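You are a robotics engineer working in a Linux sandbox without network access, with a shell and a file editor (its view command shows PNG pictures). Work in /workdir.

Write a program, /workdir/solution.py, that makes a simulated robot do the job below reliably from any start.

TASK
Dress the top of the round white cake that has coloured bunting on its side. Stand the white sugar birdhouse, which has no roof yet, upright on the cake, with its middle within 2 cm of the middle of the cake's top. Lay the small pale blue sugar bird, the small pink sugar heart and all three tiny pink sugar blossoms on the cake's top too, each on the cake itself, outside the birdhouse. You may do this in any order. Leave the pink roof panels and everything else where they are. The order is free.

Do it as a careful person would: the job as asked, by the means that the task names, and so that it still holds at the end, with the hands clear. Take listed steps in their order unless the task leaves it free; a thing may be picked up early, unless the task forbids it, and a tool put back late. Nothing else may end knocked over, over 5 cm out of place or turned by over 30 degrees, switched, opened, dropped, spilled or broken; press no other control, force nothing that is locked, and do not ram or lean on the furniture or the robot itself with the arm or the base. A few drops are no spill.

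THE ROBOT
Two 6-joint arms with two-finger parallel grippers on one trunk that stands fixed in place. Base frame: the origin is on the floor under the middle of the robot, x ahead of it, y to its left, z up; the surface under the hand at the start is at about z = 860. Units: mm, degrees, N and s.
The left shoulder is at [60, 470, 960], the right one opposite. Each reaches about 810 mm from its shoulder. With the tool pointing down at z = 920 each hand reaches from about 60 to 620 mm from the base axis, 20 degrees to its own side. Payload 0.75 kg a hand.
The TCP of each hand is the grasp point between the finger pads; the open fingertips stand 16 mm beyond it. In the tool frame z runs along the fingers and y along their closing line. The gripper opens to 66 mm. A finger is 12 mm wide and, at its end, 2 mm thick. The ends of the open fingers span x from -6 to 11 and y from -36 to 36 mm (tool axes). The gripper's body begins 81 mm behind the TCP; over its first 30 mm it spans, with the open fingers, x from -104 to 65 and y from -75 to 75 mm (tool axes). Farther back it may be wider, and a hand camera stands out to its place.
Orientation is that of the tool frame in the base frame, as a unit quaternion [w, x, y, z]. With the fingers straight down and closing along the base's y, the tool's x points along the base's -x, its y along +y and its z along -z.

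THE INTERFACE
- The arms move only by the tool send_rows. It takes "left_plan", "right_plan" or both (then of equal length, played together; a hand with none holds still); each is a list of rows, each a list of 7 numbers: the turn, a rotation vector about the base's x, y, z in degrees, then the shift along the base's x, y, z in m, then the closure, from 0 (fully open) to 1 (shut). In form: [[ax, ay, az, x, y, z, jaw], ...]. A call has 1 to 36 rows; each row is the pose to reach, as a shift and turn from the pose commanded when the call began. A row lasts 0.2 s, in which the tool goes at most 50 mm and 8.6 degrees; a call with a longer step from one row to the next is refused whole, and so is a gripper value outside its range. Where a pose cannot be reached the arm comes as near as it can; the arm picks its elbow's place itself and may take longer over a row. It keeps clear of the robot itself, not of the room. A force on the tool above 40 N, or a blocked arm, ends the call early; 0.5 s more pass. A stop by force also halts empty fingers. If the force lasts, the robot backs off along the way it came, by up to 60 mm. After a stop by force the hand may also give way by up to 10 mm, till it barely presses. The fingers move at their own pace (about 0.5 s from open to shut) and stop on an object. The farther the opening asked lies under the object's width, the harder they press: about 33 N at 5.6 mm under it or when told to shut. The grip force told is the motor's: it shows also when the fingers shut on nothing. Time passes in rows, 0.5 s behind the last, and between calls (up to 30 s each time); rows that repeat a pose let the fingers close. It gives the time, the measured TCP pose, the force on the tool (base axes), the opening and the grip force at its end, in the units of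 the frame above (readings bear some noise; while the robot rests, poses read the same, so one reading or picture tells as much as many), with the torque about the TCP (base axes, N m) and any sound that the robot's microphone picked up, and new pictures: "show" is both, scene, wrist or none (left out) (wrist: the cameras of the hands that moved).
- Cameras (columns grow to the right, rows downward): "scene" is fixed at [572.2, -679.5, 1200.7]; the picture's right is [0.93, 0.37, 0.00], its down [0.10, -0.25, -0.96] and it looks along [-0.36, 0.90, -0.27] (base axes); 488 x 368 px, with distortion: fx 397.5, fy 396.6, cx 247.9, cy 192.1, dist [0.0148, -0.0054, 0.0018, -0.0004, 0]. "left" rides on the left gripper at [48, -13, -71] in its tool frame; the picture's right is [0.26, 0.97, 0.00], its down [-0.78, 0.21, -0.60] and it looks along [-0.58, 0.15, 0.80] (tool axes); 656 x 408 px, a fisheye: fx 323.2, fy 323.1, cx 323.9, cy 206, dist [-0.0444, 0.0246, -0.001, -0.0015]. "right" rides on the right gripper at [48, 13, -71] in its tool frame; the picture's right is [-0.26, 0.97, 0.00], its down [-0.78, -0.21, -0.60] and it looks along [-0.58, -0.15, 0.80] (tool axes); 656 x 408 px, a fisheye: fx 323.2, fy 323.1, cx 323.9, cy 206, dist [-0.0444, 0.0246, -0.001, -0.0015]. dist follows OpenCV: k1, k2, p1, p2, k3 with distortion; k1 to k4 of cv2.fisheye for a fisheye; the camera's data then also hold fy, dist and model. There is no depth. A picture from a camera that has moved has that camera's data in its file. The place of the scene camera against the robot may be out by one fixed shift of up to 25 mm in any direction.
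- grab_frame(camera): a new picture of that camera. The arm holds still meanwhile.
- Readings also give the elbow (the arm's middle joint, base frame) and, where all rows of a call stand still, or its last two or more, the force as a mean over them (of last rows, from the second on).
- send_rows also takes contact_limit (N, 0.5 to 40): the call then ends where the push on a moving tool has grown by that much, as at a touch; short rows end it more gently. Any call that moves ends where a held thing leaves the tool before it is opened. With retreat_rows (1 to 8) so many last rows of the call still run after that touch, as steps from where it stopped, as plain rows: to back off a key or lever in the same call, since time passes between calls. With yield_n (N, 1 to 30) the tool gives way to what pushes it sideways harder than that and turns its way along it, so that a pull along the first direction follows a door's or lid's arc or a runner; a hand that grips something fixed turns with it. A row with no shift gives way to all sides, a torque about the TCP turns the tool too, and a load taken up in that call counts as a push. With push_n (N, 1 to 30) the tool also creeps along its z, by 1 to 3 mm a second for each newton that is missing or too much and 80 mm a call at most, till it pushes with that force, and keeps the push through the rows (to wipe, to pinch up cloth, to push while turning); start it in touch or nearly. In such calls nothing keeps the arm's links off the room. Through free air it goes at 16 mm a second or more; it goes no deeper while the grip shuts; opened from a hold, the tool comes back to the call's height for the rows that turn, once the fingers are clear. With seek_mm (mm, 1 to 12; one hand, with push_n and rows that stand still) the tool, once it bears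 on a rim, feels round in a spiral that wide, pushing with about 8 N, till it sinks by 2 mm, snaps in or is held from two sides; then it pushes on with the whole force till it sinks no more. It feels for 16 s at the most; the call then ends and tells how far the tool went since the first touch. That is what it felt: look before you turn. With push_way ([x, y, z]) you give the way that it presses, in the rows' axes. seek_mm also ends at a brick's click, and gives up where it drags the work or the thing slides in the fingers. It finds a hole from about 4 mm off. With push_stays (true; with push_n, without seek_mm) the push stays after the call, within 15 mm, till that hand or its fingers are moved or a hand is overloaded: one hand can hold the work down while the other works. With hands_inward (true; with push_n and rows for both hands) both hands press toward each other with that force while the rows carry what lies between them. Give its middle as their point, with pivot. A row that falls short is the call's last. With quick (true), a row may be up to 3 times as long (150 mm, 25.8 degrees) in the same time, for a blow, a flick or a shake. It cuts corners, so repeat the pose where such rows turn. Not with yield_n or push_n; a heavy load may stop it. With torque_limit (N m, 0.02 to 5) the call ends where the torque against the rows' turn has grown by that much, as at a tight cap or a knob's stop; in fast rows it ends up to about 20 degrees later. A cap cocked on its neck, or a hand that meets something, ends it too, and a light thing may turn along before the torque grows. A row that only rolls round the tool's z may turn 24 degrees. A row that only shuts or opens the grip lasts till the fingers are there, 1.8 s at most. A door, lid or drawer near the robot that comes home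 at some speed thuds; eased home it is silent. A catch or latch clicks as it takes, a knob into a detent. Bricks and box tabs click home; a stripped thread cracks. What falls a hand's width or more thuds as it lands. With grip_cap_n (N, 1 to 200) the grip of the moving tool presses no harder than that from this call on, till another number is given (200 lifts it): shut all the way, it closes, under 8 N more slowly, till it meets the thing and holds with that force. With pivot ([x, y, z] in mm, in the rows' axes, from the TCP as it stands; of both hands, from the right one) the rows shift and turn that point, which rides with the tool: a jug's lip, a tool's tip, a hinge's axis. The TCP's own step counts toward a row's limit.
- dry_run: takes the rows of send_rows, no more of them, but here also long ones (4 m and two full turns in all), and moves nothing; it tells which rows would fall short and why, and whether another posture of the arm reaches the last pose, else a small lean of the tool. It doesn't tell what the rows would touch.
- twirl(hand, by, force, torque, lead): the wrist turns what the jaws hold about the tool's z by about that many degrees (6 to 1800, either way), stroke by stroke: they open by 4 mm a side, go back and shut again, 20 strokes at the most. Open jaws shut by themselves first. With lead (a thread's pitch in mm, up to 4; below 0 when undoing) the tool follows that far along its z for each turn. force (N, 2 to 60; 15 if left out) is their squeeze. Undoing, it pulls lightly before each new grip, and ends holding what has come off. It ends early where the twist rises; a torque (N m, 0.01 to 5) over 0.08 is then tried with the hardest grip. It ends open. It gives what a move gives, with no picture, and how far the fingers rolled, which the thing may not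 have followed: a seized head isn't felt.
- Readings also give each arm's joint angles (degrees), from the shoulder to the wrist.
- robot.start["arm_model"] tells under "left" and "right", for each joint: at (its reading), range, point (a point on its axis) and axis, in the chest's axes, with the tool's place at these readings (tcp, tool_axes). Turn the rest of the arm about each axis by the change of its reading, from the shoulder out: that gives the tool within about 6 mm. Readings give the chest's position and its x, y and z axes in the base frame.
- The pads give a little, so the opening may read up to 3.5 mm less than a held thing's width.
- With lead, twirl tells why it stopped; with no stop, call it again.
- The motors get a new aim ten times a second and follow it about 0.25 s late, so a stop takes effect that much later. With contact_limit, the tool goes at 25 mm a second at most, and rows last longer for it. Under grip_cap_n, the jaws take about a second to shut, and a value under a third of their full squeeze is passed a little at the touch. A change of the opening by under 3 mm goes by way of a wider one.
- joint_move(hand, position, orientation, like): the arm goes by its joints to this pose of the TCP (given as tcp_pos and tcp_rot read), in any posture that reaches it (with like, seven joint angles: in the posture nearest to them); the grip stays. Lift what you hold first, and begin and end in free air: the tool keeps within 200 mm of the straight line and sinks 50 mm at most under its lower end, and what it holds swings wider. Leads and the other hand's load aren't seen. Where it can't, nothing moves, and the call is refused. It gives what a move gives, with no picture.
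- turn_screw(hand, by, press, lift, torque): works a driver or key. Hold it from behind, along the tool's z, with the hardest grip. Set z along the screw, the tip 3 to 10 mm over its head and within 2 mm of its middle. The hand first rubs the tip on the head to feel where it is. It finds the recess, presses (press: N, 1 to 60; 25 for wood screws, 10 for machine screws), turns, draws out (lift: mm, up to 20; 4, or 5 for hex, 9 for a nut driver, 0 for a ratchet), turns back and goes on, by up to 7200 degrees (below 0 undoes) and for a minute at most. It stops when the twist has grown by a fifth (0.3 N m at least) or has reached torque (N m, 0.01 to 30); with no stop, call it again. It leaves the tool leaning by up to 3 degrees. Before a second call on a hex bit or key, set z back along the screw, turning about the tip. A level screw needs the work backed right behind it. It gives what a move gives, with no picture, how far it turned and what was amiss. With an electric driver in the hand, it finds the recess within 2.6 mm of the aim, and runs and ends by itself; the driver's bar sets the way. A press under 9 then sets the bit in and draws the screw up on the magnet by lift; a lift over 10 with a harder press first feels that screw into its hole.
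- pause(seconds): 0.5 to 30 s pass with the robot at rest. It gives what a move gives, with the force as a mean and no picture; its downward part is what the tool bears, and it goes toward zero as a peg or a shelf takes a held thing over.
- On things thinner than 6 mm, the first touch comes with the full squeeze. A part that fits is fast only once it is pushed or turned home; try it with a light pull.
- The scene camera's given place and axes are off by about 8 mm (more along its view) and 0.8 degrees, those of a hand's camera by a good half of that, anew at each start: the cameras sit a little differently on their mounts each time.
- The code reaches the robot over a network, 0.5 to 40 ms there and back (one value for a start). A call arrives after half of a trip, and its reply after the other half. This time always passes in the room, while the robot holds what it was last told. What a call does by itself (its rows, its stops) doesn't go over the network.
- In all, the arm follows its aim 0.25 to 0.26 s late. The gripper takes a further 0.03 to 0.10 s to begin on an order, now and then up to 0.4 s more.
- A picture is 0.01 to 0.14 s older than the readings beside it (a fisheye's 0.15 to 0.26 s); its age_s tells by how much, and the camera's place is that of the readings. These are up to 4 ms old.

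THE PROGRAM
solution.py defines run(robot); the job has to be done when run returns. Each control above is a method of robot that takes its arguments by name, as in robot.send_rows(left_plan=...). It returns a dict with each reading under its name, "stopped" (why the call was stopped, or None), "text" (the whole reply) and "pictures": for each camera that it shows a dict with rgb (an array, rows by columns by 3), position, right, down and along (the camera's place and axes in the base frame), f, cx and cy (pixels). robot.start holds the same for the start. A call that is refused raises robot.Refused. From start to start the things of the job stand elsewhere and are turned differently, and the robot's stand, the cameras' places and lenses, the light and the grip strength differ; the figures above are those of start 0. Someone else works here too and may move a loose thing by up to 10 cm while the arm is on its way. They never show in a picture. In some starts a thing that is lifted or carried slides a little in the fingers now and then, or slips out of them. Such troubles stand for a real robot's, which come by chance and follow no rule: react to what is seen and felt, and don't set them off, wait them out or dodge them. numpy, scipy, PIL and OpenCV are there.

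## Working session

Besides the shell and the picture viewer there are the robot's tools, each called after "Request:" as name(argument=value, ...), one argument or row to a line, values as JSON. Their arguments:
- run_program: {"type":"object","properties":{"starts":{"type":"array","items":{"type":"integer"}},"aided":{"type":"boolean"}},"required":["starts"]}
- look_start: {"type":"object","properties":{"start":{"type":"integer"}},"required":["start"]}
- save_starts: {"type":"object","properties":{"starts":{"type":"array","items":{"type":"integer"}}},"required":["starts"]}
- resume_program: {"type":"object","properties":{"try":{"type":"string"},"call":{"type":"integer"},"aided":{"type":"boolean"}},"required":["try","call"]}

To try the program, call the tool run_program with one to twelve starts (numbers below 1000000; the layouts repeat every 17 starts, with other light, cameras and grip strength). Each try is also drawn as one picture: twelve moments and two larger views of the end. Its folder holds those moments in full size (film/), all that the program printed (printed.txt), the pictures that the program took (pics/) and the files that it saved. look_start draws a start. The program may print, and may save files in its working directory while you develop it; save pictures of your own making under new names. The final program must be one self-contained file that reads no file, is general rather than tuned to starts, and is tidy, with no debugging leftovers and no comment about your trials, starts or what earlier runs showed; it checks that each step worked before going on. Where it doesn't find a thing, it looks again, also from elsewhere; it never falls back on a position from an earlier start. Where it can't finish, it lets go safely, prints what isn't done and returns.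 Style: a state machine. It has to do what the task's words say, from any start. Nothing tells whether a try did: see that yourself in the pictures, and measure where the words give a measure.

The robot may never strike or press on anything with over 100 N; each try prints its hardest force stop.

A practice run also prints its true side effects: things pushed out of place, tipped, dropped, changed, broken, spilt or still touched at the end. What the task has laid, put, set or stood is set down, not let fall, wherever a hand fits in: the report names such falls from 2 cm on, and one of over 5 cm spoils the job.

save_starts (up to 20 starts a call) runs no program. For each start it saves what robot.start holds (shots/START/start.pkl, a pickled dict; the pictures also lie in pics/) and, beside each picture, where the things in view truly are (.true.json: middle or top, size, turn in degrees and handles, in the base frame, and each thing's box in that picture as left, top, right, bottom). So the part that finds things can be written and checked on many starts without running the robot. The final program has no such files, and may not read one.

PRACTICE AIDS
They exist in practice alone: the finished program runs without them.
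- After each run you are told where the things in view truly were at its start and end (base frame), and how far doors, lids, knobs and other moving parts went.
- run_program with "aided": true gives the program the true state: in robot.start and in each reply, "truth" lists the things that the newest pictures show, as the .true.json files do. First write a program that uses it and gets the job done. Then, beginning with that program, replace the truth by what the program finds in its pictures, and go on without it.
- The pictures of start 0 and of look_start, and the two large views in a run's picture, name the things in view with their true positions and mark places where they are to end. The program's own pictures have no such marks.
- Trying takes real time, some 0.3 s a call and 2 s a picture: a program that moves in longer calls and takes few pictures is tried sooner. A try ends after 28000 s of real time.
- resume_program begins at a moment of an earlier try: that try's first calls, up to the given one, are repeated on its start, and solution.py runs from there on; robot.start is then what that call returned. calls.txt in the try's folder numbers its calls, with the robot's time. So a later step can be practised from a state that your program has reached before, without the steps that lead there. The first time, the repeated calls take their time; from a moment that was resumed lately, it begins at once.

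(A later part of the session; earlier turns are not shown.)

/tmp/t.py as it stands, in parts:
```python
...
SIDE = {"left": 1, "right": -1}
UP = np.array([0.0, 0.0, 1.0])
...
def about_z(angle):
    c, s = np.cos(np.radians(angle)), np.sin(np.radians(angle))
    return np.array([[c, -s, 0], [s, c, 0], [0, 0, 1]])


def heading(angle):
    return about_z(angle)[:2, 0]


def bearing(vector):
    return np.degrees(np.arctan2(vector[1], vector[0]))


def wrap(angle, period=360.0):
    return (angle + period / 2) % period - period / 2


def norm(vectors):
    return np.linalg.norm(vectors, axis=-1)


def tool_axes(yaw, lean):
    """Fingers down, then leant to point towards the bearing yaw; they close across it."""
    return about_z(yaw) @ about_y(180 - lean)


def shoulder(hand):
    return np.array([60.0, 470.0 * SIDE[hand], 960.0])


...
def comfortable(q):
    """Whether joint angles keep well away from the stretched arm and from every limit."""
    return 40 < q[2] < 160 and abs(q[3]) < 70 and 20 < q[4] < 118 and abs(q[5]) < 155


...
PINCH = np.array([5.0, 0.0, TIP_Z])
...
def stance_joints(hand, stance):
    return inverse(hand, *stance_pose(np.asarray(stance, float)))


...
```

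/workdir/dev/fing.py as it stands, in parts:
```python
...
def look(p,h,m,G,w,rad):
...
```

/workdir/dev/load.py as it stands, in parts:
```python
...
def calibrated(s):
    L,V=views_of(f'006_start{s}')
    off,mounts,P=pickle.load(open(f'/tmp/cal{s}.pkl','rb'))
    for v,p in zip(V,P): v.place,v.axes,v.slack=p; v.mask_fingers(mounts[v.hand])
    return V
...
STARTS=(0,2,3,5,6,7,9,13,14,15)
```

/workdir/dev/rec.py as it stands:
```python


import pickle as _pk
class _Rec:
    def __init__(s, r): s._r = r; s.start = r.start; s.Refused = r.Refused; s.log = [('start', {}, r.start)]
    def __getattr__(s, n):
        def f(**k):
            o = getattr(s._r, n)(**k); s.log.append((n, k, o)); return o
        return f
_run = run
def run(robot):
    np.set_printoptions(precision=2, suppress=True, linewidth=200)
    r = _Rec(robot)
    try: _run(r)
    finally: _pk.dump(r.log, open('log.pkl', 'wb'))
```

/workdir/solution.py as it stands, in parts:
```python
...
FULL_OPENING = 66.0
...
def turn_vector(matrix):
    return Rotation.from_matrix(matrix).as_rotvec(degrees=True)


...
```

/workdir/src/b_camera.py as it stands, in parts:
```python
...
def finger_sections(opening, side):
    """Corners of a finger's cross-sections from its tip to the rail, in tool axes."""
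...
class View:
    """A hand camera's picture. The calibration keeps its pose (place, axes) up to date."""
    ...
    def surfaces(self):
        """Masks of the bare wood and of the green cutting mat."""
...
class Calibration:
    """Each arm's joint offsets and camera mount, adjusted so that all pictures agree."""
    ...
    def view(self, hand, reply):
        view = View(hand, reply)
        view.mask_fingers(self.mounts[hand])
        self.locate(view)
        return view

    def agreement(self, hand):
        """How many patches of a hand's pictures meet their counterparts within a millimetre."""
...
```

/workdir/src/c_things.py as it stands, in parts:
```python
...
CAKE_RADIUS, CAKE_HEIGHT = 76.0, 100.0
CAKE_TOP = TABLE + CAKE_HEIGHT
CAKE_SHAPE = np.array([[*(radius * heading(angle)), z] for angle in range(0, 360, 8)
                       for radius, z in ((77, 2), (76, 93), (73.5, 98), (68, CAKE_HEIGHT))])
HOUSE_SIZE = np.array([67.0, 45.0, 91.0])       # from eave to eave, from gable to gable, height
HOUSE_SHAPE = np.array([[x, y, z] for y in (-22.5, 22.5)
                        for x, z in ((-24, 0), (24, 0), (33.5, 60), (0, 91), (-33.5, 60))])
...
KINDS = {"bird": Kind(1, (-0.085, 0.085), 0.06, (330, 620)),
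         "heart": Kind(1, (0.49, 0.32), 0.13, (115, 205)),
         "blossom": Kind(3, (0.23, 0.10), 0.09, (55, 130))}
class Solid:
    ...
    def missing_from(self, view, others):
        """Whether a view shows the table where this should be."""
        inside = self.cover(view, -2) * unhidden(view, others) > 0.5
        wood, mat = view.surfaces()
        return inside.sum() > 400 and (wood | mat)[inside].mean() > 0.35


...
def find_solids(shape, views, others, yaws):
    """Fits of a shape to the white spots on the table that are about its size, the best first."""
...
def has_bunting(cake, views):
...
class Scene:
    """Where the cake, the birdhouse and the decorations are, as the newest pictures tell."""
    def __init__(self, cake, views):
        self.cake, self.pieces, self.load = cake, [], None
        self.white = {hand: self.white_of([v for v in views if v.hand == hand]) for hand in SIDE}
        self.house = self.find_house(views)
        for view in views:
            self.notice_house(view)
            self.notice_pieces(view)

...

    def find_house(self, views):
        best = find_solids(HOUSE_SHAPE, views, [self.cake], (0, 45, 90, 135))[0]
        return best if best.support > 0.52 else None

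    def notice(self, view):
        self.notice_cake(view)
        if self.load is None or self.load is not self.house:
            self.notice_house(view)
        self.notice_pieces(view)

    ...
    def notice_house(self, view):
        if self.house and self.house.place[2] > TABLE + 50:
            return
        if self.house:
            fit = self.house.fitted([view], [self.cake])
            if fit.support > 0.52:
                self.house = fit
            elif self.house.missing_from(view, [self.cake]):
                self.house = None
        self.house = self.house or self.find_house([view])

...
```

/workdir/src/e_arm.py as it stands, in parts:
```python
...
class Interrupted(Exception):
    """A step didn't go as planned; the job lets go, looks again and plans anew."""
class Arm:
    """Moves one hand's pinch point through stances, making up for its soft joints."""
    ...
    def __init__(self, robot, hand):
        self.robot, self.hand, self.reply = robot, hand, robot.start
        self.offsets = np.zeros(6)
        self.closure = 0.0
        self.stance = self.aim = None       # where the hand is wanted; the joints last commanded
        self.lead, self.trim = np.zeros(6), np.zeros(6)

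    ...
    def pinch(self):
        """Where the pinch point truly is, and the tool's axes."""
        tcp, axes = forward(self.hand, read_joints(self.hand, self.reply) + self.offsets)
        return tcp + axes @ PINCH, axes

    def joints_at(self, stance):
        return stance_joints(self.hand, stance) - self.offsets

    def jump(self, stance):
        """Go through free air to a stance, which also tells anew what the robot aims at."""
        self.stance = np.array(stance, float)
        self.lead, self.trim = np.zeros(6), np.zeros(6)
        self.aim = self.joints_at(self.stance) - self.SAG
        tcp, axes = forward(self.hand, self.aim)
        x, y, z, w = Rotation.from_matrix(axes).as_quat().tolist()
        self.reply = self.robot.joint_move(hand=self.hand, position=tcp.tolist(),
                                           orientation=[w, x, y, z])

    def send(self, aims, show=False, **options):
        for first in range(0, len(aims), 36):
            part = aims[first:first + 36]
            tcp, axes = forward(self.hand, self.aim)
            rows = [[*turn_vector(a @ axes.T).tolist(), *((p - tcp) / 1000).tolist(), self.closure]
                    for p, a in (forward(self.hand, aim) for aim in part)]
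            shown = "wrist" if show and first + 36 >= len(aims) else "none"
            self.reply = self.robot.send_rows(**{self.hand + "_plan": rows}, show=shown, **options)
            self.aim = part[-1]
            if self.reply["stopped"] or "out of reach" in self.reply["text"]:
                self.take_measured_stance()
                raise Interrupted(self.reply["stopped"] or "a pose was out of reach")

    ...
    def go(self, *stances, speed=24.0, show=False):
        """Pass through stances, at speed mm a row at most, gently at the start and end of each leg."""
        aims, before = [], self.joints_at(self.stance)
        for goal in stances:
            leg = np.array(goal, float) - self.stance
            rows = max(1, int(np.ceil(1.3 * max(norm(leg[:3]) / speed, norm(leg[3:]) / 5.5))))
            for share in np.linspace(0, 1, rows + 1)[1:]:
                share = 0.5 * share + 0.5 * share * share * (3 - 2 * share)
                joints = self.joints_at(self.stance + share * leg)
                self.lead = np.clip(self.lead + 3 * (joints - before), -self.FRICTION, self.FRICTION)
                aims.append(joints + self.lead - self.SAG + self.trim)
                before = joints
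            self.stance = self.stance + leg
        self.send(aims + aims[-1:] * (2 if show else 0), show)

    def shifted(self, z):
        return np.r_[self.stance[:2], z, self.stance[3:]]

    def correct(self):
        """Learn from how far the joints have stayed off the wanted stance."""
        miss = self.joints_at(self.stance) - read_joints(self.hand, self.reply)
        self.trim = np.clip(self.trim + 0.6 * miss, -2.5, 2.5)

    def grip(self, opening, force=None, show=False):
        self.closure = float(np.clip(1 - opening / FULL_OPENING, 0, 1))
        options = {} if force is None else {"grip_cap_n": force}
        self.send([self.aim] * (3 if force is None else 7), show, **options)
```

```bash
cd /workdir; python - <<'EOF'
s=open('/workdir/src/c_things.py').read()
s=s.replace("""        wood, mat = view.surfaces()
        return inside.sum() > 400 and (wood | mat)[inside].mean() > 0.35
""","""        return inside.sum() > 400 and np.median(view.pale[inside]) < 0.64
""")
s=s.replace("self.house = self.find_house(views)","self.house = self.find_house(views, 0.5)")
s=s.replace("""    def find_house(self, views):
        best = find_solids(HOUSE_SHAPE, views, [self.cake], (0, 45, 90, 135))[0]
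        return best if best.support > 0.52 else None
""","""    def find_house(self, views, support):
        fits = find_solids(HOUSE_SHAPE, views, [self.cake], (0, 45, 90, 135))
        return next((fit for fit in fits if fit.support > support and fit.sighted > 75), None)
""")
s=s.replace("""            if fit.support > 0.52:
                self.house = fit
""","""            if fit.support > 0.6 and fit.sighted > 45:
                self.house = fit
""")
s=s.replace("self.find_house([view])","self.find_house([view], 0.72)")
open('/workdir/src/c_things.py','w').write(s)
EOF
cat > src/d_planner.py <<'EOF'
# ------------------------------------------------------------------ planning

LEANS = (0, 8, 15, 22, 30, 38)
HOUSE_GRIP_HEIGHT, HOUSE_OPENING = 68.0, 62.0
FINGER_ROOM = 7.0           # between each open finger and a decoration
RING = (46.0, 51.0)         # the decorations' distances from the middle of the cake
HEADROOM = 17.0             # under the fingertips while they travel


def box_points(low, high):
    points = np.array(list(itertools.product(
        *(np.linspace(a, b, int((b - a) / 11) + 2) for a, b in zip(low, high)))))
    return points[((points == low) | (points == high)).any(1)]


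GRIPPER_BODY = np.vstack([box_points((-32, -75, -111), (32, 75, -81)),          # rail
                          box_points((-104, -22, -150), (-55, 22, -100)),       # bracket
                          box_points((42, -25, -90), (67, 25, -66))])           # hand camera


def gripper_points(opening):
    """Points all over the gripper, in tool axes from the pinch point."""
    shares, points = np.linspace(0, 1, 4, endpoint=False)[:, None, None], [GRIPPER_BODY]
    for side in (-1, 1):
        sections = finger_sections(opening, side)[:, [0, 1, 3, 2]]
        rings = np.concatenate([sections + s * (np.roll(sections, 1, 1) - sections) for s in shares], 1)
        points += [np.vstack(a + shares * (b - a)) for a, b in zip(rings, rings[1:])]
    return np.vstack(points) - PINCH


def distance_to_footprint(points, place, yaw):
    """From points to the rectangle that a birdhouse covers, seen from above; below 0 inside."""
    beyond = abs((points[..., :2] - place[:2]) @ about_z(yaw)[:2, :2]) - HOUSE_SIZE[:2] / 2
    return norm(np.maximum(beyond, 0)) + np.minimum(beyond.max(-1), 0)


def strain(hand, stance):
    """How awkward a stance is for the arm; infinite where it can't take it with ease."""
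    q = stance_joints(hand, stance)
    return max(0, 58 - q[2]) / 12 + (q[5] / 130) ** 2 if comfortable(q) else np.inf


def stance_at(hand, point, yaw, lean):
    """A stance, its yaw counted so that turning to it never winds up the wrist."""
    swing = bearing(point - shoulder(hand))
    return np.r_[point, swing + wrap(yaw - swing), lean]


def raised(hand, stance, z):
    """A stance at another height, drawn towards the shoulder as far as the arm's reach demands."""
    stance = np.r_[stance[:2], z, stance[3:]]
    while stance_joints(hand, stance)[2] < 40:
        stance[:2] -= 3 * heading(bearing(stance[:2] - shoulder(hand)[:2]))
    return stance


@dataclass
class Grasp:
    hand: str
    stance: np.ndarray
    width: float
    opening: float
    outline: np.ndarray     # of the thing seen from above, around the pinch point at yaw 0
    cost: float


class Planner:
    """Finds stances for taking and laying things that the arms reach without touching anything."""

    def __init__(self, scene):
        self.scene = scene

    def clearance(self, stance, points, ignore=None):
        """The least gap from the gripper's points to the things; high parts need a wider one."""
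        scene, spare = self.scene, -0.05 * points[:, 2]
        points = stance[:3] + points @ tool_axes(*stance[3:]).T
        gaps = [np.full(len(points), 60.0)]

        def gap(level_gap, top):
            return np.hypot(np.maximum(level_gap, 0), np.maximum(points[:, 2] - top, 0)) - spare

        if stance[2] < CAKE_TOP - 5:
            gaps.append(gap(norm(points[:, :2] - scene.cake.place[:2]) - CAKE_RADIUS, CAKE_TOP))
        if scene.house and scene.house is not ignore:
            house = scene.house
            gaps.append(gap(distance_to_footprint(points, house.place, house.yaw),
                            house.place[2] + HOUSE_SIZE[2]))
        for piece in scene.pieces:
            if piece is not ignore and norm(piece.place - stance[:3]) < 70:
                reach = norm(piece.hull - piece.place[:2]).max()
                gaps.append(gap(norm(points[:, :2] - piece.place[:2]) - reach, piece.place[2] + 5))
        return np.min(gaps)

    def awkwardness(self, hand, stance, points, ignore):
        cost = strain(hand, stance)
        gap = self.clearance(stance, points, ignore) if np.isfinite(cost) else 0
        return cost + (max(0, 14 - gap) / 4) ** 2 if gap > 2 else np.inf

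    def grasps(self, thing, hands=SIDE, leans=LEANS):
        """The best grasp of a thing for each hand and lean that have one, the best first."""
        best = {}
        for yaw, point, width, opening, outline, misfit in self.grips(thing):
            points = gripper_points(opening)
            for hand, lean in itertools.product(hands, leans):
                stance = stance_at(hand, point, yaw, lean)
                cost = misfit + (lean / 20) ** 2 + self.awkwardness(hand, stance, points, thing)
                if cost < (best[hand, lean].cost if (hand, lean) in best else np.inf):
                    best[hand, lean] = Grasp(hand, stance, width, opening, outline, cost)
        return sorted(best.values(), key=lambda grasp: grasp.cost)

    @staticmethod
    def grips(thing):
        """Ways to close on a thing: across the gables, or best across a decoration's least width."""
        if isinstance(thing, Solid):
            for yaw in (thing.yaw, thing.yaw + 180):
                yield (yaw, thing.place + HOUSE_GRIP_HEIGHT * UP, HOUSE_SIZE[1], HOUSE_OPENING,
                       HOUSE_SHAPE[:, :2], 0)
            return
        yaws = np.arange(0, 360, 10)
        outlines = [(thing.hull - thing.place[:2]) @ about_z(yaw)[:2, :2] for yaw in yaws]
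        least = min(np.ptp(outline[:, 1]) for outline in outlines)
        for yaw, outline in zip(yaws, outlines):
            width, middle = np.ptp(outline[:, 1]), (outline[:, 1].min() + outline[:, 1].max()) / 2
            yield (yaw, thing.place + np.r_[middle * heading(yaw + 90), 0], width,
                   width + 2 * FINGER_ROOM, outline - [0, middle], max(0, width - least - 1))

    def house_pose(self):
        """Where the birdhouse stands on the cake, or is meant to."""
        house, middle = self.scene.house, self.scene.cake.place + CAKE_HEIGHT * UP
        if house and house is not self.scene.load and house.place[2] == CAKE_TOP:
            return house.place, house.yaw
        hand = "left" if house and house.place[1] > middle[1] else "right"
        return middle, bearing(middle - shoulder(hand))

    def room_for_house(self, place, yaw):
        return min([distance_to_footprint(piece.hull, place, yaw).min()
                    for piece in self.scene.pieces if piece.place[2] == CAKE_TOP], default=30)

    def well_laid(self, piece):
        """Whether a decoration lies on the cake's top, clear of its rim and of the birdhouse."""
        out = norm(piece.hull - self.scene.cake.place[:2]).max()
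        return (piece.place[2] == CAKE_TOP and out < 68
                and norm(piece.place[:2] - self.scene.cake.place[:2]) < 57
                and distance_to_footprint(piece.hull, *self.house_pose()).min() > 1)

    def placing(self, thing, grasp):
        """The stance at which to let go of a thing on the cake, or None."""
        hand, lean = grasp.hand, grasp.stance[4]
        house_place, house_yaw = self.house_pose()
        middle = self.scene.cake.place + CAKE_HEIGHT * UP
        options = []
        if isinstance(thing, Solid):
            for yaw in range(0, 360, 5):
                room = self.room_for_house(middle, yaw)
                stance = stance_at(hand, middle + HOUSE_GRIP_HEIGHT * UP, yaw, lean)
                if room > 0.5:
                    options.append(((max(0, 9 - room) / 3) ** 2, stance))
        else:
            others = [piece for piece in self.scene.pieces
                      if piece is not thing and piece.place[2] == CAKE_TOP]
            for radius, angle, yaw in itertools.product(RING, range(0, 360, 12), range(0, 360, 20)):
                point = middle + np.r_[radius * heading(angle), 0]
                hull = point[:2] + grasp.outline @ about_z(yaw)[:2, :2].T
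                room = min([distance_to_footprint(hull, house_place, house_yaw).min(),
                            76 - norm(hull - middle[:2]).max()]
                           + [norm(hull[:, None] - other.hull).min() - 4 for other in others])
                if room > 5:
                    options.append(((max(0, 15 - room) / 3) ** 2, stance_at(hand, point, yaw, lean)))
        points, best, least = gripper_points(grasp.opening - 4), None, np.inf
        for cost, stance in sorted(options, key=lambda option: option[0]):
            if cost >= least:
                break
            cost += strain(hand, stance + [0, 0, HEADROOM + 8, 0, 0])
            cost += abs(stance[3] - grasp.stance[3]) / 300
            if cost < least:
                cost += self.awkwardness(hand, stance, points, thing)
            if cost < least:
                best, least = stance, cost
        return best

    def plan(self, thing, hands=SIDE):
        """The best grasp from which a thing can also be laid on the cake, or None."""
        return next((grasp for grasp in self.grasps(thing, hands)
                     if self.placing(thing, grasp) is not None), None)

    def route(self, hand, start, goal, opening, hang=0.0):
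        """Stances that lead up, over everything and down; a load may hang below the fingertips."""
        points = gripper_points(opening)
        for level in (CAKE_TOP + HEADROOM + hang, CAKE_TOP + HOUSE_SIZE[2] + HEADROOM):
            a, b = (raised(hand, stance, max(stance[2], level)) for stance in (start, goal))
            if all(self.clearance(a + share * (b - a), points, self.scene.load) > 6
                   for share in np.linspace(0, 1, 40)):
                break
        return [a, b] if goal[2] >= level else [a, b, goal]

EOF
cat > /tmp/t7.py <<'EOF'
exec(open('/workdir/dev/load.py').read())
for s in STARTS:
    V=calibrated(s)
    S=Scene(find_solids(CAKE_SHAPE,V,[],(0,))[0],V);P=Planner(S)
    print('start',s,'cake',S.cake.place[:2].round(),'house',S.house.place[:2].round())
    for th in sorted(S.pieces,key=lambda p:-np.ptp(p.hull,axis=0).sum())+[S.house]:
        t=time.time();g=P.plan(th)
        if g is None: print('   NONE',th.place);continue
        pl=P.placing(th,g)
        print('   %-8s %-5s'%(getattr(th,'kind','house'),g.hand),g.stance.round(),'w %.1f cost %.1f gap %.0f'%(g.width,g.cost,P.clearance(g.stance,gripper_points(g.opening),th)),'->',(pl-np.r_[S.cake.place,0,0]).round(),'q2 %.0f t %.1f'%(stance_joints(g.hand,pl)[2],time.time()-t), 'room %.0f'%P.room_for_house(pl,pl[3]) if th is S.house else '')
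        if th is not S.house:
            th.place=pl[:3];th.hull=pl[:2]+g.outline@about_z(pl[3])[:2,:2].T
EOF
python /tmp/t7.py
```

```text
start 0 cake [344.  -1.] house [ 334. -240.]
   bird     left  [509. 205. 860.  50.   0.] w 21.2 cost 0.4 gap 60 -> [ -41.   30.  100. -100.    0.] q2 60 t 0.7 
   heart    left  [431. 161. 860. -40.   0.] w 13.2 cost 0.0 gap 24 -> [ 26.  44. 100. -80.   0.] q2 49 t 0.9 
   blossom  right [ 376. -132.  860.   90.    0.] w 11.2 cost 1.0 gap 10 -> [-26. -44. 100.  60.   0.] q2 62 t 1.0 
   blossom  left  [407. 235. 860. -30.   0.] w 10.7 cost 0.0 gap 60 -> [-16.  49. 100.  40.   0.] q2 63 t 1.2 
   blossom  right [ 457. -240.  860.   30.    0.] w 10.7 cost 0.0 gap 20 -> [ 26. -44. 100.  40.   0.] q2 49 t 1.1 
   house    right [ 334. -240.  928.   -1.   15.] w 45.0 cost 0.7 gap 60 -> [  0.   0. 168.  55.  15.] q2 51 t 0.2 room 11
start 2 cake [346.   1.] house [484. -69.]
   bird     left  [493. 255. 860. -40.   0.] w 19.3 cost 0.0 gap 60 -> [ -41.   30.  100. -100.    0.] q2 61 t 0.7 
   heart    left  [261. 173. 860. -90.   0.] w 11.9 cost 0.1 gap 15 -> [ 26.  44. 100. -40.   0.] q2 49 t 0.9 
   blossom  right [ 435. -232.  860.   40.    0.] w 10.7 cost 0.0 gap 53 -> [-26. -44. 100. 100.   0.] q2 62 t 1.0 
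   blossom  left  [348. 298. 860. -40.   0.] w 10.7 cost 0.0 gap 60 -> [-50. -11. 100.  60.   0.] q2 49 t 1.2 
   blossom  right [ 263. -222.  860.   40.    0.] w 10.8 cost 0.0 gap 57 -> [ 26. -44. 100.  40.   0.] q2 48 t 1.1 
   house    right [484. -69. 928.  -0.  22.] w 45.0 cost 1.4 gap 17 -> [  0.   0. 168.  60.  22.] q2 63 t 0.1 room 10
start 3 cake [346.  49.] house [380. -84.]
   bird     left  [471. 316. 860.  30.   0.] w 20.9 cost 1.3 gap 12 -> [-47.  21. 100. -80.   0.] q2 74 t 0.6 
   heart    left  [353. 281. 860. -30.   0.] w 13.5 cost 0.0 gap 60 -> [ 26.  44. 100. -60.   0.] q2 66 t 0.7 
   blossom  left  [463. 284. 860. -20.   0.] w 10.4 cost 0.0 gap 60 -> [-34. -38. 100. -20.   0.] q2 51 t 1.0 
   blossom  right [ 392. -231.  860.   40.    8.] w 10.6 cost 0.2 gap 48 -> [ 16. -49. 100.  60.   8.] q2 48 t 1.4 
   blossom  right [ 468. -162.  860.   80.    8.] w 10.3 cost 0.3 gap 18 -> [-50. -11. 100.  60.   8.] q2 47 t 1.9 
   NONE [380.17 -84.11 860.  ]
start 5 cake [337.  -1.] house [ 396. -161.]
   bird     left  [438. 179. 860. -20.   0.] w 18.7 cost 0.0 gap 39 -> [ -41.   30.  100. -100.    0.] q2 62 t 0.7 
   heart    left  [ 383.  131.  860. -110.    8.] w 13.1 cost 0.5 gap 20 -> [ 26.  44. 100. -40.   8.] q2 64 t 0.9 
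   blossom  right [ 358. -200.  860.   60.   22.] w 10.9 cost 1.3 gap 13 -> [ 51.   0. 100.  60.  22.] q2 67 t 1.0 
   blossom  right [ 366. -266.  860.   50.    0.] w 10.6 cost 0.0 gap 19 -> [-26. -44. 100.  60.   0.] q2 64 t 1.0 
   blossom  left  [492. 168. 860. -30.   0.] w 10.3 cost 0.0 gap 60 -> [ -50.  -11.  100. -120.    0.] q2 47 t 1.1 
   house    right [ 396. -161.  928.   -1.   15.] w 45.0 cost 0.7 gap 28 -> [  0.   0. 168.  60.  15.] q2 53 t 0.2 room 10
start 6 cake [343.   2.] house [ 438. -151.]
   bird     left  [ 475.   82.  860. -120.    8.] w 18.6 cost 1.3 gap 22 -> [ -41.   30.  100. -100.    8.] q2 70 t 0.4 
   heart    left  [266. 130. 860. -60.   8.] w 12.4 cost 0.2 gap 22 -> [ 26.  44. 100. -80.   8.] q2 63 t 0.7 
   blossom  left  [450. 233. 860. -30.   0.] w 10.3 cost 0.0 gap 60 -> [ -50.  -11.  100. -140.    0.] q2 47 t 1.1 
   blossom  right [ 372. -233.  860.   40.    0.] w 11.0 cost 0.0 gap 19 -> [-26. -44. 100.  60.   0.] q2 62 t 0.7 
   blossom  right [ 383. -174.  860.   20.   15.] w 10.8 cost 1.1 gap 11 -> [ 41. -30. 100.  40.  15.] q2 65 t 0.9 
   house    right [ 438. -151.  928.   -0.   15.] w 45.0 cost 0.7 gap 35 -> [  0.   0. 168.  60.  15.] q2 50 t 0.1 room 11
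start 7 cake [339.  -2.] house [ 455. -155.]
   bird     left  [420. 125. 860. -70.  15.] w 19.7 cost 0.8 gap 13 -> [ -47.   21.  100. -100.   15.] q2 76 t 0.8 
   heart    left  [260. 149. 860. -20.   0.] w 13.3 cost 0.1 gap 17 -> [-16.  49. 100.  20.   0.] q2 63 t 0.9 
   NONE [ 433.29 -109.34  860.  ]
   blossom  left  [481. 238. 860. -30.   0.] w 10.6 cost 0.0 gap 60 -> [ 26.  44. 100. -20.   0.] q2 50 t 0.8 
   blossom  right [240. -72. 860.  40.   8.] w 10.6 cost 0.2 gap 17 -> [ 26. -44. 100.  40.   8.] q2 65 t 0.7 
   house    right [ 455. -155.  928.   -1.   15.] w 45.0 cost 0.7 gap 47 -> [  0.   0. 168.  55.  15.] q2 53 t 0.1 room 12
start 9 cake [390.  -0.] house [549. -99.]
   bird     left  [435. 192. 860.  40.   0.] w 19.5 cost 0.3 gap 41 -> [-34.  38. 100.  40.   0.] q2 53 t 0.6 
   heart    left  [370. 180. 860. -40.   0.] w 13.1 cost 0.0 gap 26 -> [ -5.  51. 100.  20.   0.] q2 48 t 0.8 
   blossom  right [ 404. -279.  860.   30.    0.] w 10.7 cost 0.0 gap 60 -> [-26. -44. 100.  40.   0.] q2 51 t 0.7 
   blossom  right [ 467. -139.  860.   70.   15.] w 10.6 cost 0.7 gap 21 -> [ 26. -44. 100.  60.  15.] q2 63 t 0.8 
   blossom  left  [500. 140. 860. -40.   8.] w 10.3 cost 0.2 gap 22 -> [-51.   0. 100. -80.   8.] q2 53 t 0.8 
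   house    right [549. -99. 928.  -1.  22.] w 45.0 cost 2.5 gap 28 -> [  0.   0. 168.  45.  22.] q2 52 t 0.1 room 9
start 13 cake [341.  -3.] house [ 482. -166.]
   bird     left  [513. 204. 860. -60.   0.] w 19.0 cost 0.1 gap 60 -> [ -37.   27.  100. -100.    0.] q2 58 t 0.5 
   heart    left  [ 435.  104.  860. -100.    8.] w 13.2 cost 0.4 gap 17 -> [ 26.  44. 100. -40.   8.] q2 63 t 0.6 
   blossom  left  [428. 306. 860. -20.   0.] w 10.3 cost 0.0 gap 60 -> [-16.  49. 100.  40.   0.] q2 63 t 0.7 
   blossom  right [ 471. -275.  860.   60.    0.] w 10.4 cost 0.1 gap 19 -> [-26. -44. 100.  60.   0.] q2 64 t 0.6 
   NONE [ 415.94 -114.72  860.  ]
   house    right [ 482. -166.  928.   -0.   15.] w 45.0 cost 0.7 gap 60 -> [  0.   0. 168.  55.  15.] q2 53 t 0.1 room 11
start 14 cake [342.  -4.] house [ 475. -199.]
   bird     left  [506.  84. 860. -90.  15.] w 20.3 cost 1.5 gap 37 -> [ -47.   21.  100. -100.   15.] q2 75 t 0.4 
   heart    left  [520. 201. 860. -70.   0.] w 12.9 cost 0.1 gap 60 -> [ -16.   49.  100. -140.    0.] q2 62 t 0.7 
   blossom  left  [295. 282. 860. -60.   0.] w 11.4 cost 0.0 gap 60 -> [ 26.  44. 100. -60.   0.] q2 48 t 0.7 
   blossom  right [ 462. -322.  860.   10.    0.] w 10.1 cost 0.0 gap 16 -> [-26. -44. 100.  20.   0.] q2 64 t 0.7 
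   blossom  right [ 392. -111.  860.   90.   15.] w 9.8 cost 3.3 gap 8 -> [ 42. -19. 100.  60.  15.] q2 64 t 0.7 
   house    right [ 475. -199.  928.   -0.   15.] w 45.0 cost 0.7 gap 60 -> [  0.   0. 168.  55.  15.] q2 53 t 0.1 room 12
start 15 cake [344.  -1.] house [ 454. -306.]
   bird     left  [ 372.  110.  860. -150.   30.] w 26.6 cost 9.5 gap 14 -> [-50.  11. 100. -60.  30.] q2 94 t 0.5 
   heart    left  [405. 149. 860.  30.   0.] w 13.1 cost 0.3 gap 19 -> [-26.  44. 100.  20.   0.] q2 63 t 0.9 
   blossom  right [ 342. -293.  860.   20.    0.] w 10.8 cost 0.0 gap 19 -> [-26. -44. 100.  20.   0.] q2 63 t 1.1 
   blossom  left  [481. 128. 860. -40.   0.] w 10.4 cost 0.1 gap 31 -> [ 26.  44. 100. -40.   0.] q2 49 t 1.1 
   blossom  right [ 403. -254.  860.  -20.   15.] w 10.9 cost 0.9 gap 14 -> [ 41. -30. 100.  40.  15.] q2 66 t 1.2 
   house    right [ 454. -306.  928.   -1.   15.] w 45.0 cost 0.6 gap 60 -> [  0.   0. 168.  55.  15.] q2 51 t 0.2 room 12
```

```bash
cd /workdir; cat > /tmp/t7.py <<'EOF'
exec(open('/workdir/dev/load.py').read())
for s in map(int,sys.argv[1:]):
    V=calibrated(s)
    S=Scene(find_solids(CAKE_SHAPE,V,[],(0,))[0],V);P=Planner(S)
    print('start',s,'cake',S.cake.place[:2].round(),'house',S.house.place[:2].round())
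    todo=sorted(S.pieces,key=lambda p:-np.ptp(p.hull,axis=0).sum())+[S.house]
    for th in todo+todo:
        if th.place[2]>900: continue
        t=time.time();g=P.plan(th)
        if g is None:
            print('   NONE',th.place,[(g.hand,g.stance[3:].round()) for g in P.grasps(th)])
            if th is S.house:
                for l in LEANS: print(l,stance_joints('right',np.r_[S.cake.place[:2],1053,60,l]),stance_joints('right',np.r_[th.place[:2],928,0,l]))
            continue
        pl=P.placing(th,g)
        print('   %-8s %-5s'%(getattr(th,'kind','house'),g.hand),g.stance.round(),'w %.1f cost %.1f gap %.0f'%(g.width,g.cost,P.clearance(g.stance,gripper_points(g.opening),th)),'->',(pl-np.r_[S.cake.place,0,0]).round(),'gap %.0f q2 %.0f t %.1f'%(P.clearance(pl,gripper_points(g.opening),th),stance_joints(g.hand,pl)[2],time.time()-t), 'room %.0f'%P.room_for_house(pl,pl[3]) if th is S.house else '')
        if th is not S.house:
            th.place=pl[:3];th.hull=pl[:2]+g.outline@about_z(pl[3])[:2,:2].T
        else: th.place=np.r_[pl[:2],CAKE_TOP];th.yaw=pl[3]
EOF
python /tmp/t7.py 3 7 13 | grep -v "bird\|heart"
```

```text
start 3 cake [346.  49.] house [380. -84.]
   blossom  left  [463. 284. 860. -20.   0.] w 10.4 cost 0.0 gap 60 -> [-34. -38. 100. -20.   0.] gap 25 q2 51 t 1.0 
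   blossom  right [ 392. -231.  860.   40.    8.] w 10.6 cost 0.2 gap 48 -> [ 16. -49. 100.  60.   8.] gap 24 q2 48 t 1.4 
   blossom  right [ 468. -162.  860.   80.    8.] w 10.3 cost 0.3 gap 18 -> [-50. -11. 100.  60.   8.] gap 6 q2 47 t 1.5 
   NONE [380.17 -84.11 860.  ] [('right', array([0., 0.])), ('right', array([180.,   8.])), ('right', array([180.,  15.])), ('right', array([180.,  22.]))]
0 [ 61.09  51.36  11.31  -0.   117.33   1.09] [49.88 31.38 66.49 -0.   82.13 49.88]
8 [ 61.14  50.24  11.31  -0.17 110.45   1.07] [52.6  27.36 73.49 -6.59 74.37 54.11]
15 [ 61.2   49.48  11.31  -0.32 104.22   1.08] [ 55.11  24.47  79.12 -13.21  68.24  59.14]
22 [61.26 37.93 33.56 -0.47 86.51  1.19] [ 57.7   22.19  84.29 -20.83  62.93  65.53]
30 [61.33 27.6  53.9  -0.71 68.51  1.41] [ 60.69  20.38  89.68 -30.87  58.2   74.54]
38 [61.4  21.02 67.52 -1.07 53.47  1.74] [ 63.64  19.46  94.49 -42.16  55.27  85.12]
   NONE [380.17 -84.11 860.  ] [('right', array([0., 0.])), ('right', array([180.,   8.])), ('right', array([180.,  15.])), ('right', array([180.,  22.]))]
0 [ 61.09  51.36  11.31  -0.   117.33   1.09] [49.88 31.38 66.49 -0.   82.13 49.88]
8 [ 61.14  50.24  11.31  -0.17 110.45   1.07] [52.6  27.36 73.49 -6.59 74.37 54.11]
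15 [ 61.2   49.48  11.31  -0.32 104.22   1.08] [ 55.11  24.47  79.12 -13.21  68.24  59.14]
22 [61.26 37.93 33.56 -0.47 86.51  1.19] [ 57.7   22.19  84.29 -20.83  62.93  65.53]
30 [61.33 27.6  53.9  -0.71 68.51  1.41] [ 60.69  20.38  89.68 -30.87  58.2   74.54]
38 [61.4  21.02 67.52 -1.07 53.47  1.74] [ 63.64  19.46  94.49 -42.16  55.27  85.12]
start 7 cake [339.  -2.] house [ 455. -155.]
   NONE [ 433.29 -109.34  860.  ] []
   blossom  left  [481. 238. 860. -30.   0.] w 10.6 cost 0.0 gap 60 -> [ 26.  44. 100. -20.   0.] gap 25 q2 50 t 1.0 
   blossom  right [240. -72. 860.  40.   8.] w 10.6 cost 0.2 gap 17 -> [ 26. -44. 100.  40.   8.] gap 60 q2 65 t 1.1 
   house    right [ 455. -155.  928.   -1.   15.] w 45.0 cost 0.7 gap 47 -> [  0.   0. 168.  55.  15.] gap 60 q2 53 t 0.2 room 12
   blossom  right [ 433. -109.  860.   90.   15.] w 11.9 cost 1.2 gap 18 -> [-41. -30. 100.  40.  15.] gap 6 q2 81 t 2.1 
start 13 cake [341.  -3.] house [ 482. -166.]
   blossom  left  [428. 306. 860. -20.   0.] w 10.3 cost 0.0 gap 60 -> [-16.  49. 100.  40.   0.] gap 9 q2 63 t 1.1 
   blossom  right [ 471. -275.  860.   60.    0.] w 10.4 cost 0.1 gap 19 -> [-26. -44. 100.  60.   0.] gap 60 q2 64 t 1.0 
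   NONE [ 415.94 -114.72  860.  ] []
   house    right [ 482. -166.  928.   -0.   15.] w 45.0 cost 0.7 gap 60 -> [  0.   0. 168.  55.  15.] gap 60 q2 53 t 0.1 room 11
   blossom  right [ 416. -115.  860.  100.    8.] w 10.5 cost 0.4 gap 17 -> [ 34. -38. 100. 140.   8.] gap 5 q2 49 t 1.4 
```

```bash
cd /workdir; python - <<'EOF'
s=open('/workdir/src/d_planner.py').read()
s=s.replace("LEANS = (0, 8, 15, 22, 30, 38)\nHOUSE_GRIP_HEIGHT, HOUSE_OPENING = 68.0, 62.0\n","LEANS = (0, 8, 15, 21, 26, 31, 38)\nHOUSE_GRIPS = ((68.0, 62.0, 0), (73.0, 56.0, 2))        # height, opening, cost\n")
s=s.replace("""            for yaw in (thing.yaw, thing.yaw + 180):
                yield (yaw, thing.place + HOUSE_GRIP_HEIGHT * UP, HOUSE_SIZE[1], HOUSE_OPENING,
                       HOUSE_SHAPE[:, :2], 0)
""","""            for yaw, (height, opening, cost) in itertools.product((0, 180), HOUSE_GRIPS):
                yield (thing.yaw + yaw, thing.place + height * UP, HOUSE_SIZE[1], opening,
                       HOUSE_SHAPE[:, :2], cost)
""")
s=s.replace("    stance: np.ndarray\n    width: float\n","    stance: np.ndarray\n    height: float           # of the pinch point over the thing's underside\n    width: float\n")
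s=s.replace("best[hand, lean] = Grasp(hand, stance, width, opening, outline, cost)","""best[hand, lean] = Grasp(hand, stance, point[2] - thing.place[2], width,
                                             opening, outline, cost)""")
s=s.replace("middle + HOUSE_GRIP_HEIGHT * UP","middle + grasp.height * UP")
open('/workdir/src/d_planner.py','w').write(s)

s=open('/workdir/src/e_arm.py').read()
s=s.replace("""                aims.append(joints + self.lead - self.SAG + self.trim)
""","""                aims.append(self.aim_for(joints))
""")
s=s.replace("""    def jump(self, stance):""","""    def aim_for(self, joints):
        return joints + self.lead - self.SAG + self.trim

    def jump(self, stance):""")
s=s.replace("""    def grip(self""","""    def lower(self, goal, heights):
        \"\"\"Sink towards a stance, correcting the aim at each of some heights over it.\"\"\"
        for height in heights:
            self.go(goal + [0, 0, height, 0, 0], speed=8)
            self.correct()
            print("   lower", height, self.pinch()[0] - self.stance[:3], self.upward_force)

    def touch(self, lowest, step):
        \"\"\"Sink in small steps until the hand is held up, then ease the push.\"\"\"
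        free_force = self.upward_force
        while self.stance[2] > lowest:
            self.go(self.shifted(self.stance[2] - step))
            held_up = self.pinch()[0][2] - self.stance[2]
            print("   touch", self.stance[2].round(1), self.pinch()[0] - self.stance[:3], round(self.upward_force - free_force, 1))
            if held_up > 2.0:
                self.stance[2] += held_up - 0.3
                self.send([self.aim_for(self.joints_at(self.stance))])
                return
        raise Interrupted("felt no surface")

    def grip(self""")
open('/workdir/src/e_arm.py','w').write(s)
EOF
cat > src/f_job.py <<'EOF'
# ------------------------------------------------------------------ the job

# Stances of the left hand; the right hand's are their mirror images.
PARK = (200, 430, 1100, 0, 0)
SURVEY = ((280, 290, 1080, 10, 0), (400, 320, 1030, -70, 10), (440, 170, 1030, -120, 0),
          (330, 90, 1050, 40, 0), (260, 130, 1050, -30, 12))
LOOKOUTS = ((300, 200, 1020, -90, 0), (400, 120, 1020, 0, 0), (470, 260, 1020, -40, 0),
            (370, 230, 1020, 60, 0), (240, 80, 1020, -60, 0), (470, 110, 1010, -90, 8),
            (330, 370, 1020, -20, 0), (250, 250, 1020, -130, 0))
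PIECE_GRIP, HOUSE_GRIP = 8.0, 12.0      # N
MOST_TROUBLES, MOST_STEPS = 14, 400


def mirrored(hand, stance):
    return np.array(stance, float) * [1, SIDE[hand], 1, SIDE[hand], 1]


def name_of(thing):
    return thing.kind if isinstance(thing, Piece) else "birdhouse"


class Job:
    """The state machine. Each state is a method that returns the next state, or None at the end."""

    def __init__(self, robot):
        self.robot = robot
        self.arms = {hand: Arm(robot, hand) for hand in SIDE}
        self.arm = None                                 # the one at work; the other is parked
        self.calibration = self.scene = self.planner = None
        self.thing = self.grasp = None                  # what is being fetched, and how
        self.lookouts = []                              # not yet tried in the present search
        self.inspections = []                           # likewise, for the look at the finished cake
        self.last_known = np.array([400.0, 0.0])
        self.troubles = 0

    def run(self):
        state = self.survey
        for _ in range(MOST_STEPS):
            print(state.__name__, self.thing and name_of(self.thing), self.arm and self.arm.stance.round())
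            try:
                state = state()
            except (Interrupted, self.robot.Refused) as trouble:
                print(f"{state.__name__}: {trouble}")
                self.troubles += 1
                state = self.recover if self.troubles < MOST_TROUBLES + 3 else None
            if state is None:
                break
        undone = self.undone()
        print("Not done: " + ", ".join(undone) if undone else "The cake is dressed.")

    # -------------------------------------------------------------- helpers

    def use(self, hand):
        if self.arm is not None and self.arm.hand != hand:
            self.travel(mirrored(self.arm.hand, PARK))
        self.arm = self.arms[hand]

    def travel(self, goal, look=False):
        """Go to a stance over everything that stands in the way, and take a picture there."""
        arm, load = self.arm, self.scene.load
        hang = 0 if load is None else self.grasp.height * 1.15
        route = self.planner.route(arm.hand, arm.stance, goal, max(arm.opening, arm.aimed_opening), hang)
        arm.go(*route[:2], speed=24 if load is None else 18, show=look and len(route) == 2)
        if len(route) > 2:
            arm.correct()
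            arm.go(goal, speed=10, show=look)
        if load is not None:
            self.follow_load()
        if look:
            self.scene.notice(self.calibration.view(arm.hand, arm.reply))

    def follow_load(self):
        if abs(self.arm.opening - self.held_width) > 0.35 * self.held_width:
            raise Interrupted(f"the {name_of(self.thing)} has left the fingers")
        if self.thing is self.scene.house:
            self.thing.place = self.arm.pinch()[0] - self.grasp.height * UP
            self.thing.yaw = self.arm.stance[3]

    def backed_off(self, stance, rise):
        """A stance drawn back along the fingers, from where the camera sees its pinch point."""
        back = rise * np.tan(np.radians(stance[4])) * heading(stance[3])
        return raised(self.arm.hand, stance - np.r_[back, 0, 0, 0], stance[2] + rise)

    def seen_again(self):
        """The thing being fetched as the newest picture shows it, or None."""
        scene = self.scene
        things = scene.pieces if isinstance(self.thing, Piece) else [scene.house]
        return next((thing for thing in things
                     if thing and thing.view is scene.view and name_of(thing) == name_of(self.thing)
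                     and norm(thing.place - self.thing.place) < 14), None)

    def house_stands(self):
        house = self.scene.house
        return (house is not None and house is not self.scene.load and house.place[2] == CAKE_TOP
                and norm(house.place[:2] - self.scene.cake.place[:2]) < 13)

    def undone(self):
        if self.scene is None:
            return ["everything"]
        laid = [piece.kind for piece in self.scene.pieces if self.planner.well_laid(piece)]
        return ([name for name, kind in KINDS.items() for _ in range(kind.count - laid.count(name))]
                + ["birdhouse"] * (not self.house_stands()))

    def new_search(self, around):
        self.lookouts = sorted(((hand, mirrored(hand, stance)) for hand in SIDE
                                for stance in SURVEY[1:] + LOOKOUTS),
                               key=lambda look: norm(look[1][:2] + 20 * heading(look[1][3]) - around[:2]))

    # -------------------------------------------------------------- states

    def survey(self):
        """Look over the table with both hands, calibrate, and find the cake and the things."""
        views = []
        for hand, arm in self.arms.items():
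            arm.jump(mirrored(hand, PARK))
        for stances in (SURVEY, LOOKOUTS[:4]):
            for hand, arm in self.arms.items():
                for stance in stances:
                    arm.go(mirrored(hand, stance), show=True)
                    views.append(View(hand, arm.reply))
                arm.go(mirrored(hand, PARK))
            self.calibration = Calibration(views)
            cake = next((fit for fit in find_solids(CAKE_SHAPE, views, [], (0,))
                         if fit.support > 0.4 and has_bunting(fit, views)), None)
            print("agreement", [self.calibration.agreement(hand) for hand in SIDE], self.calibration.offsets)
            if cake and min(map(self.calibration.agreement, SIDE)) > 100:
                break
        else:
            print("The cake wasn't found, or the pictures of the table don't agree.")
            return None
        self.scene = Scene(cake, views)
        self.planner = Planner(self.scene)
        for hand, arm in self.arms.items():
            arm.offsets = self.calibration.offsets[hand]
            arm.jump(mirrored(hand, PARK))
        self.new_search(self.scene.house.place if self.scene.house else cake.place)
        return self.choose

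    def choose(self):
        """Pick the next thing to fetch: the decorations, largest first, and then the birdhouse."""
        scene, undone = self.scene, self.undone()
        print("   pieces", [(p.kind, p.place.round().tolist()) for p in scene.pieces], "house", scene.house and scene.house.place, "cake", scene.cake.place, undone)
        if not undone:
            return self.inspect
        if self.troubles >= MOST_TROUBLES:
            return self.finish
        pieces = [piece for piece in scene.pieces
                  if piece.kind in undone and not self.planner.well_laid(piece)]
        pieces.sort(key=lambda piece: (list(KINDS).index(piece.kind), -piece.place[1]))
        missing = any(undone.count(name) > [piece.kind for piece in pieces].count(name) for name in KINDS)
        if scene.house is None:
            return self.search
        house = [scene.house] if "birdhouse" in undone and not (missing and self.lookouts) else []
        for self.thing in pieces + house:
            self.grasp = self.planner.plan(self.thing)
            if self.grasp:
                return self.approach
        return self.search

    def search(self):
        """Look from one more place for what is missing."""
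        if not self.lookouts:
            return self.finish
        hand, stance = self.lookouts.pop(0)
        self.use(hand)
        self.arm.aimed_opening = FULL_OPENING
        self.travel(self.clear_of_house(stance), look=True)
        return self.choose

    def clear_of_house(self, stance):
        house = self.scene.house
        top = house.place[2] + HOUSE_SIZE[2] + HEADROOM if house else 0
        return raised(self.arm.hand, stance, max(stance[2], top))

    def approach(self):
        """See from a safe height that the thing is still where it was."""
        self.use(self.grasp.hand)
        stance = self.grasp.stance
        rise = max(CAKE_TOP + HEADROOM - stance[2], 75)
        self.travel(self.clear_of_house(self.backed_off(stance, rise)), look=True)
        thing = self.seen_again()
        self.grasp = thing and self.scene.house and self.planner.plan(thing, [self.arm.hand])
        if not self.grasp:
            raise Interrupted(f"the {name_of(self.thing)} can't be taken where it was")
        self.thing = thing
        return self.align

    def align(self):
        """Hover just over the thing and measure it once more."""
        arm, grasp = self.arm, self.grasp
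        arm.grip(grasp.opening)
        self.travel(raised(arm.hand, grasp.stance, grasp.stance[2] + 22 + 0.3 * grasp.height), look=True)
        thing = self.seen_again()
        if thing is None:
            raise Interrupted(f"the {name_of(self.thing)} isn't under the hand")
        print("   moved", thing.place - self.thing.place, grasp)
        grasp.stance[:3] += thing.place - self.thing.place
        self.thing = thing
        return self.take

    def take(self):
        """Sink around the thing, down to the surface for a decoration, and close on it."""
        arm, grasp, thing = self.arm, self.grasp, self.thing
        arm.correct()
        if isinstance(thing, Piece):
            arm.lower(grasp.stance, (16, 10, 6, 4))
            arm.touch(grasp.stance[2] - 8, 1.5)
            arm.grip(0, PIECE_GRIP)
        else:
            arm.lower(grasp.stance, (32, 16, 4, 0))
            arm.grip(0, HOUSE_GRIP)
        self.held_width = arm.opening
        print("   width", arm.opening, grasp.width, arm.reply[arm.hand + "_grasp_force"], arm.pinch()[0] - grasp.stance[:3])
        if not 0.5 * grasp.width < arm.opening < grasp.width + 4:
            raise Interrupted(f"the fingers missed the {name_of(thing)}")
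        self.scene.lift(thing)
        self.last_known = thing.place
        arm.go(raised(arm.hand, arm.stance, arm.stance[2] + 20), speed=6)
        return self.carry

    def carry(self):
        """Bring the thing over its place on the cake, and look at the cake from there."""
        goal = self.planner.placing(self.thing, self.grasp)
        if goal is None:
            return self.put_back
        self.travel(goal + [0, 0, HEADROOM + 0.15 * self.grasp.height, 0, 0], look=True)
        return self.lay

    def lay(self):
        goal = self.planner.placing(self.thing, self.grasp)
        if goal is None:
            return self.put_back
        print("   lay", goal, self.arm.opening)
        self.set_down(goal)
        self.inspections = [(hand, yaw) for yaw in (0, -50, 50) for hand in sorted(SIDE, key=self.arm.hand.__ne__)]
        self.laid_view = self.scene.view
        return self.verify

    def put_back(self):
        self.troubles += 1
        self.set_down(self.grasp.stance)
        return self.verify

    def set_down(self, goal):
        """Lower the load until it bears, open the fingers a little and draw them clear."""
        arm, grasp = self.arm, self.grasp
        self.travel(raised(arm.hand, goal, goal[2] + HEADROOM + 0.15 * grasp.height))
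        arm.correct()
        arm.lower(goal, (12, 8, 5) if isinstance(self.thing, Piece) else (22, 18))
        arm.touch(goal[2] - 10, 1.5 if isinstance(self.thing, Piece) else 2)
        self.follow_load()
        arm.grip(max(grasp.opening - 4 - grasp.width, 8) + arm.opening)
        self.thing.place = np.r_[arm.pinch()[0][:2], goal[2] - grasp.height]
        self.scene.load = None
        self.last_known = self.thing.place
        arm.go(raised(arm.hand, arm.stance, arm.stance[2] + 20 + 0.35 * grasp.height), speed=8)

    def verify(self):
        """Look at what was set down."""
        self.new_search(self.thing.place)
        self.travel(self.clear_of_house(self.backed_off(self.arm.stance, 40)), look=True)
        self.arm.aimed_opening = FULL_OPENING
        if isinstance(self.thing, Piece) and self.seen_again() is None:
            print(f"The {self.thing.kind} isn't seen where it was set down.")
            self.troubles += 1
        return self.choose

    def inspect(self):
        """See each thing on the finished cake once more."""
        if not self.inspections:
            return self.finish
        hand, swing = self.inspections.pop(0)
        self.use(hand)
        middle = self.scene.cake.place
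        yaw = bearing(middle - shoulder(hand)) + swing
        point = np.r_[middle[:2] - 50 * heading(yaw), 1075]
        self.arm.aimed_opening = FULL_OPENING
        self.travel(self.clear_of_house(stance_at(hand, point, yaw, 15)), look=True)
        if len(self.inspections) < 4: self.inspections = []
        return self.choose

    def recover(self):
        """After trouble: keep a thing that is still held, else open; rise and look."""
        if self.scene is None:
            return self.survey
        arm, scene = self.arm, self.scene
        holding = scene.load is not None and abs(arm.opening - self.held_width) < 0.35 * self.held_width
        if not holding:
            if scene.load is not None:
                scene.lose()
            if arm.aimed_opening == 0:
                arm.grip(self.grasp.opening)
        spot = arm.stance
        clear = CAKE_TOP + HEADROOM + (1.15 * self.grasp.height if holding else 0)
        arm.go(raised(arm.hand, spot, max(spot[2] + 15, clear)), speed=12)
        arm.jump(arm.stance)
        if holding:
            return self.carry if self.troubles < MOST_TROUBLES else self.put_back
        self.new_search(spot)
        arm.aimed_opening = FULL_OPENING
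        self.travel(self.clear_of_house(self.backed_off(arm.stance, 50)), look=True)
        return self.choose

    def finish(self):
        if self.arm is not None:
            self.travel(mirrored(self.arm.hand, PARK))
        return None


def run(robot):
    Job(robot).run()
EOF
python - <<'EOF'
s=open('/workdir/src/e_arm.py').read()
s=s.replace("        self.closure = 0.0\n","        self.aimed_opening = FULL_OPENING\n")
s=s.replace("""            rows = [[*turn_vector(a @ axes.T).tolist(), *((p - tcp) / 1000).tolist(), self.closure]""","""            closure = float(np.clip(1 - self.aimed_opening / FULL_OPENING, 0, 1))
            rows = [[*turn_vector(a @ axes.T).tolist(), *((p - tcp) / 1000).tolist(), closure]""")
s=s.replace("        self.closure = float(np.clip(1 - opening / FULL_OPENING, 0, 1))\n","        self.aimed_opening = opening\n")
s=s.replace("def grip(self, opening, force=None, show=False):","def grip(self, opening, force=None):").replace("(3 if force is None else 7), show, **options)","(3 if force is None else 7), **options)")
open('/workdir/src/e_arm.py','w').write(s)
s=open('/workdir/src/c_things.py').read()
s=s.replace("""        self.cake, self.pieces, self.load = cake, [], None
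""","""        self.cake, self.pieces = cake, []
        self.load = None            # the thing in the hand
        self.view = views[-1]
""")
s=s.replace("""    def notice(self, view):
""","""    def lift(self, thing):
        self.load = thing
        self.pieces = [piece for piece in self.pieces if piece is not thing]

    def lose(self):
        if self.load is self.house:
            self.house = None
        self.load = None

    def notice(self, view):
        self.view = view
""")
open('/workdir/src/c_things.py','w').write(s)
EOF
cat > build.sh <<'EOF'
#!/bin/bash
cd /workdir
python - "$@" <<'PY'
import glob,sys
parts=[open(f).read().strip('\n') for f in sorted(glob.glob('src/*.py'))]
s='\n\n\n'.join(parts)+'\n'
if 'dev' in sys.argv: s+=open('dev/rec.py').read()
open('solution.py','w').write(s)
compile(s,'solution.py','exec')
print(len(s.splitlines()),'lines')
PY
EOF
chmod +x build.sh; ./build.sh dev; python /tmp/t7.py 3 | tail -2
```

```text
1335 lines
   blossom  right [ 468. -162.  860.   80.    8.] w 10.3 cost 0.3 gap 18 -> [-50. -11. 100.  60.   8.] gap 6 q2 47 t 1.1 
   house    right [380. -84. 933.   0.  26.] w 45.0 cost 6.3 gap 8 -> [  0.   0. 173.  60.  26.] gap 60 q2 51 t 0.2 room 10
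```

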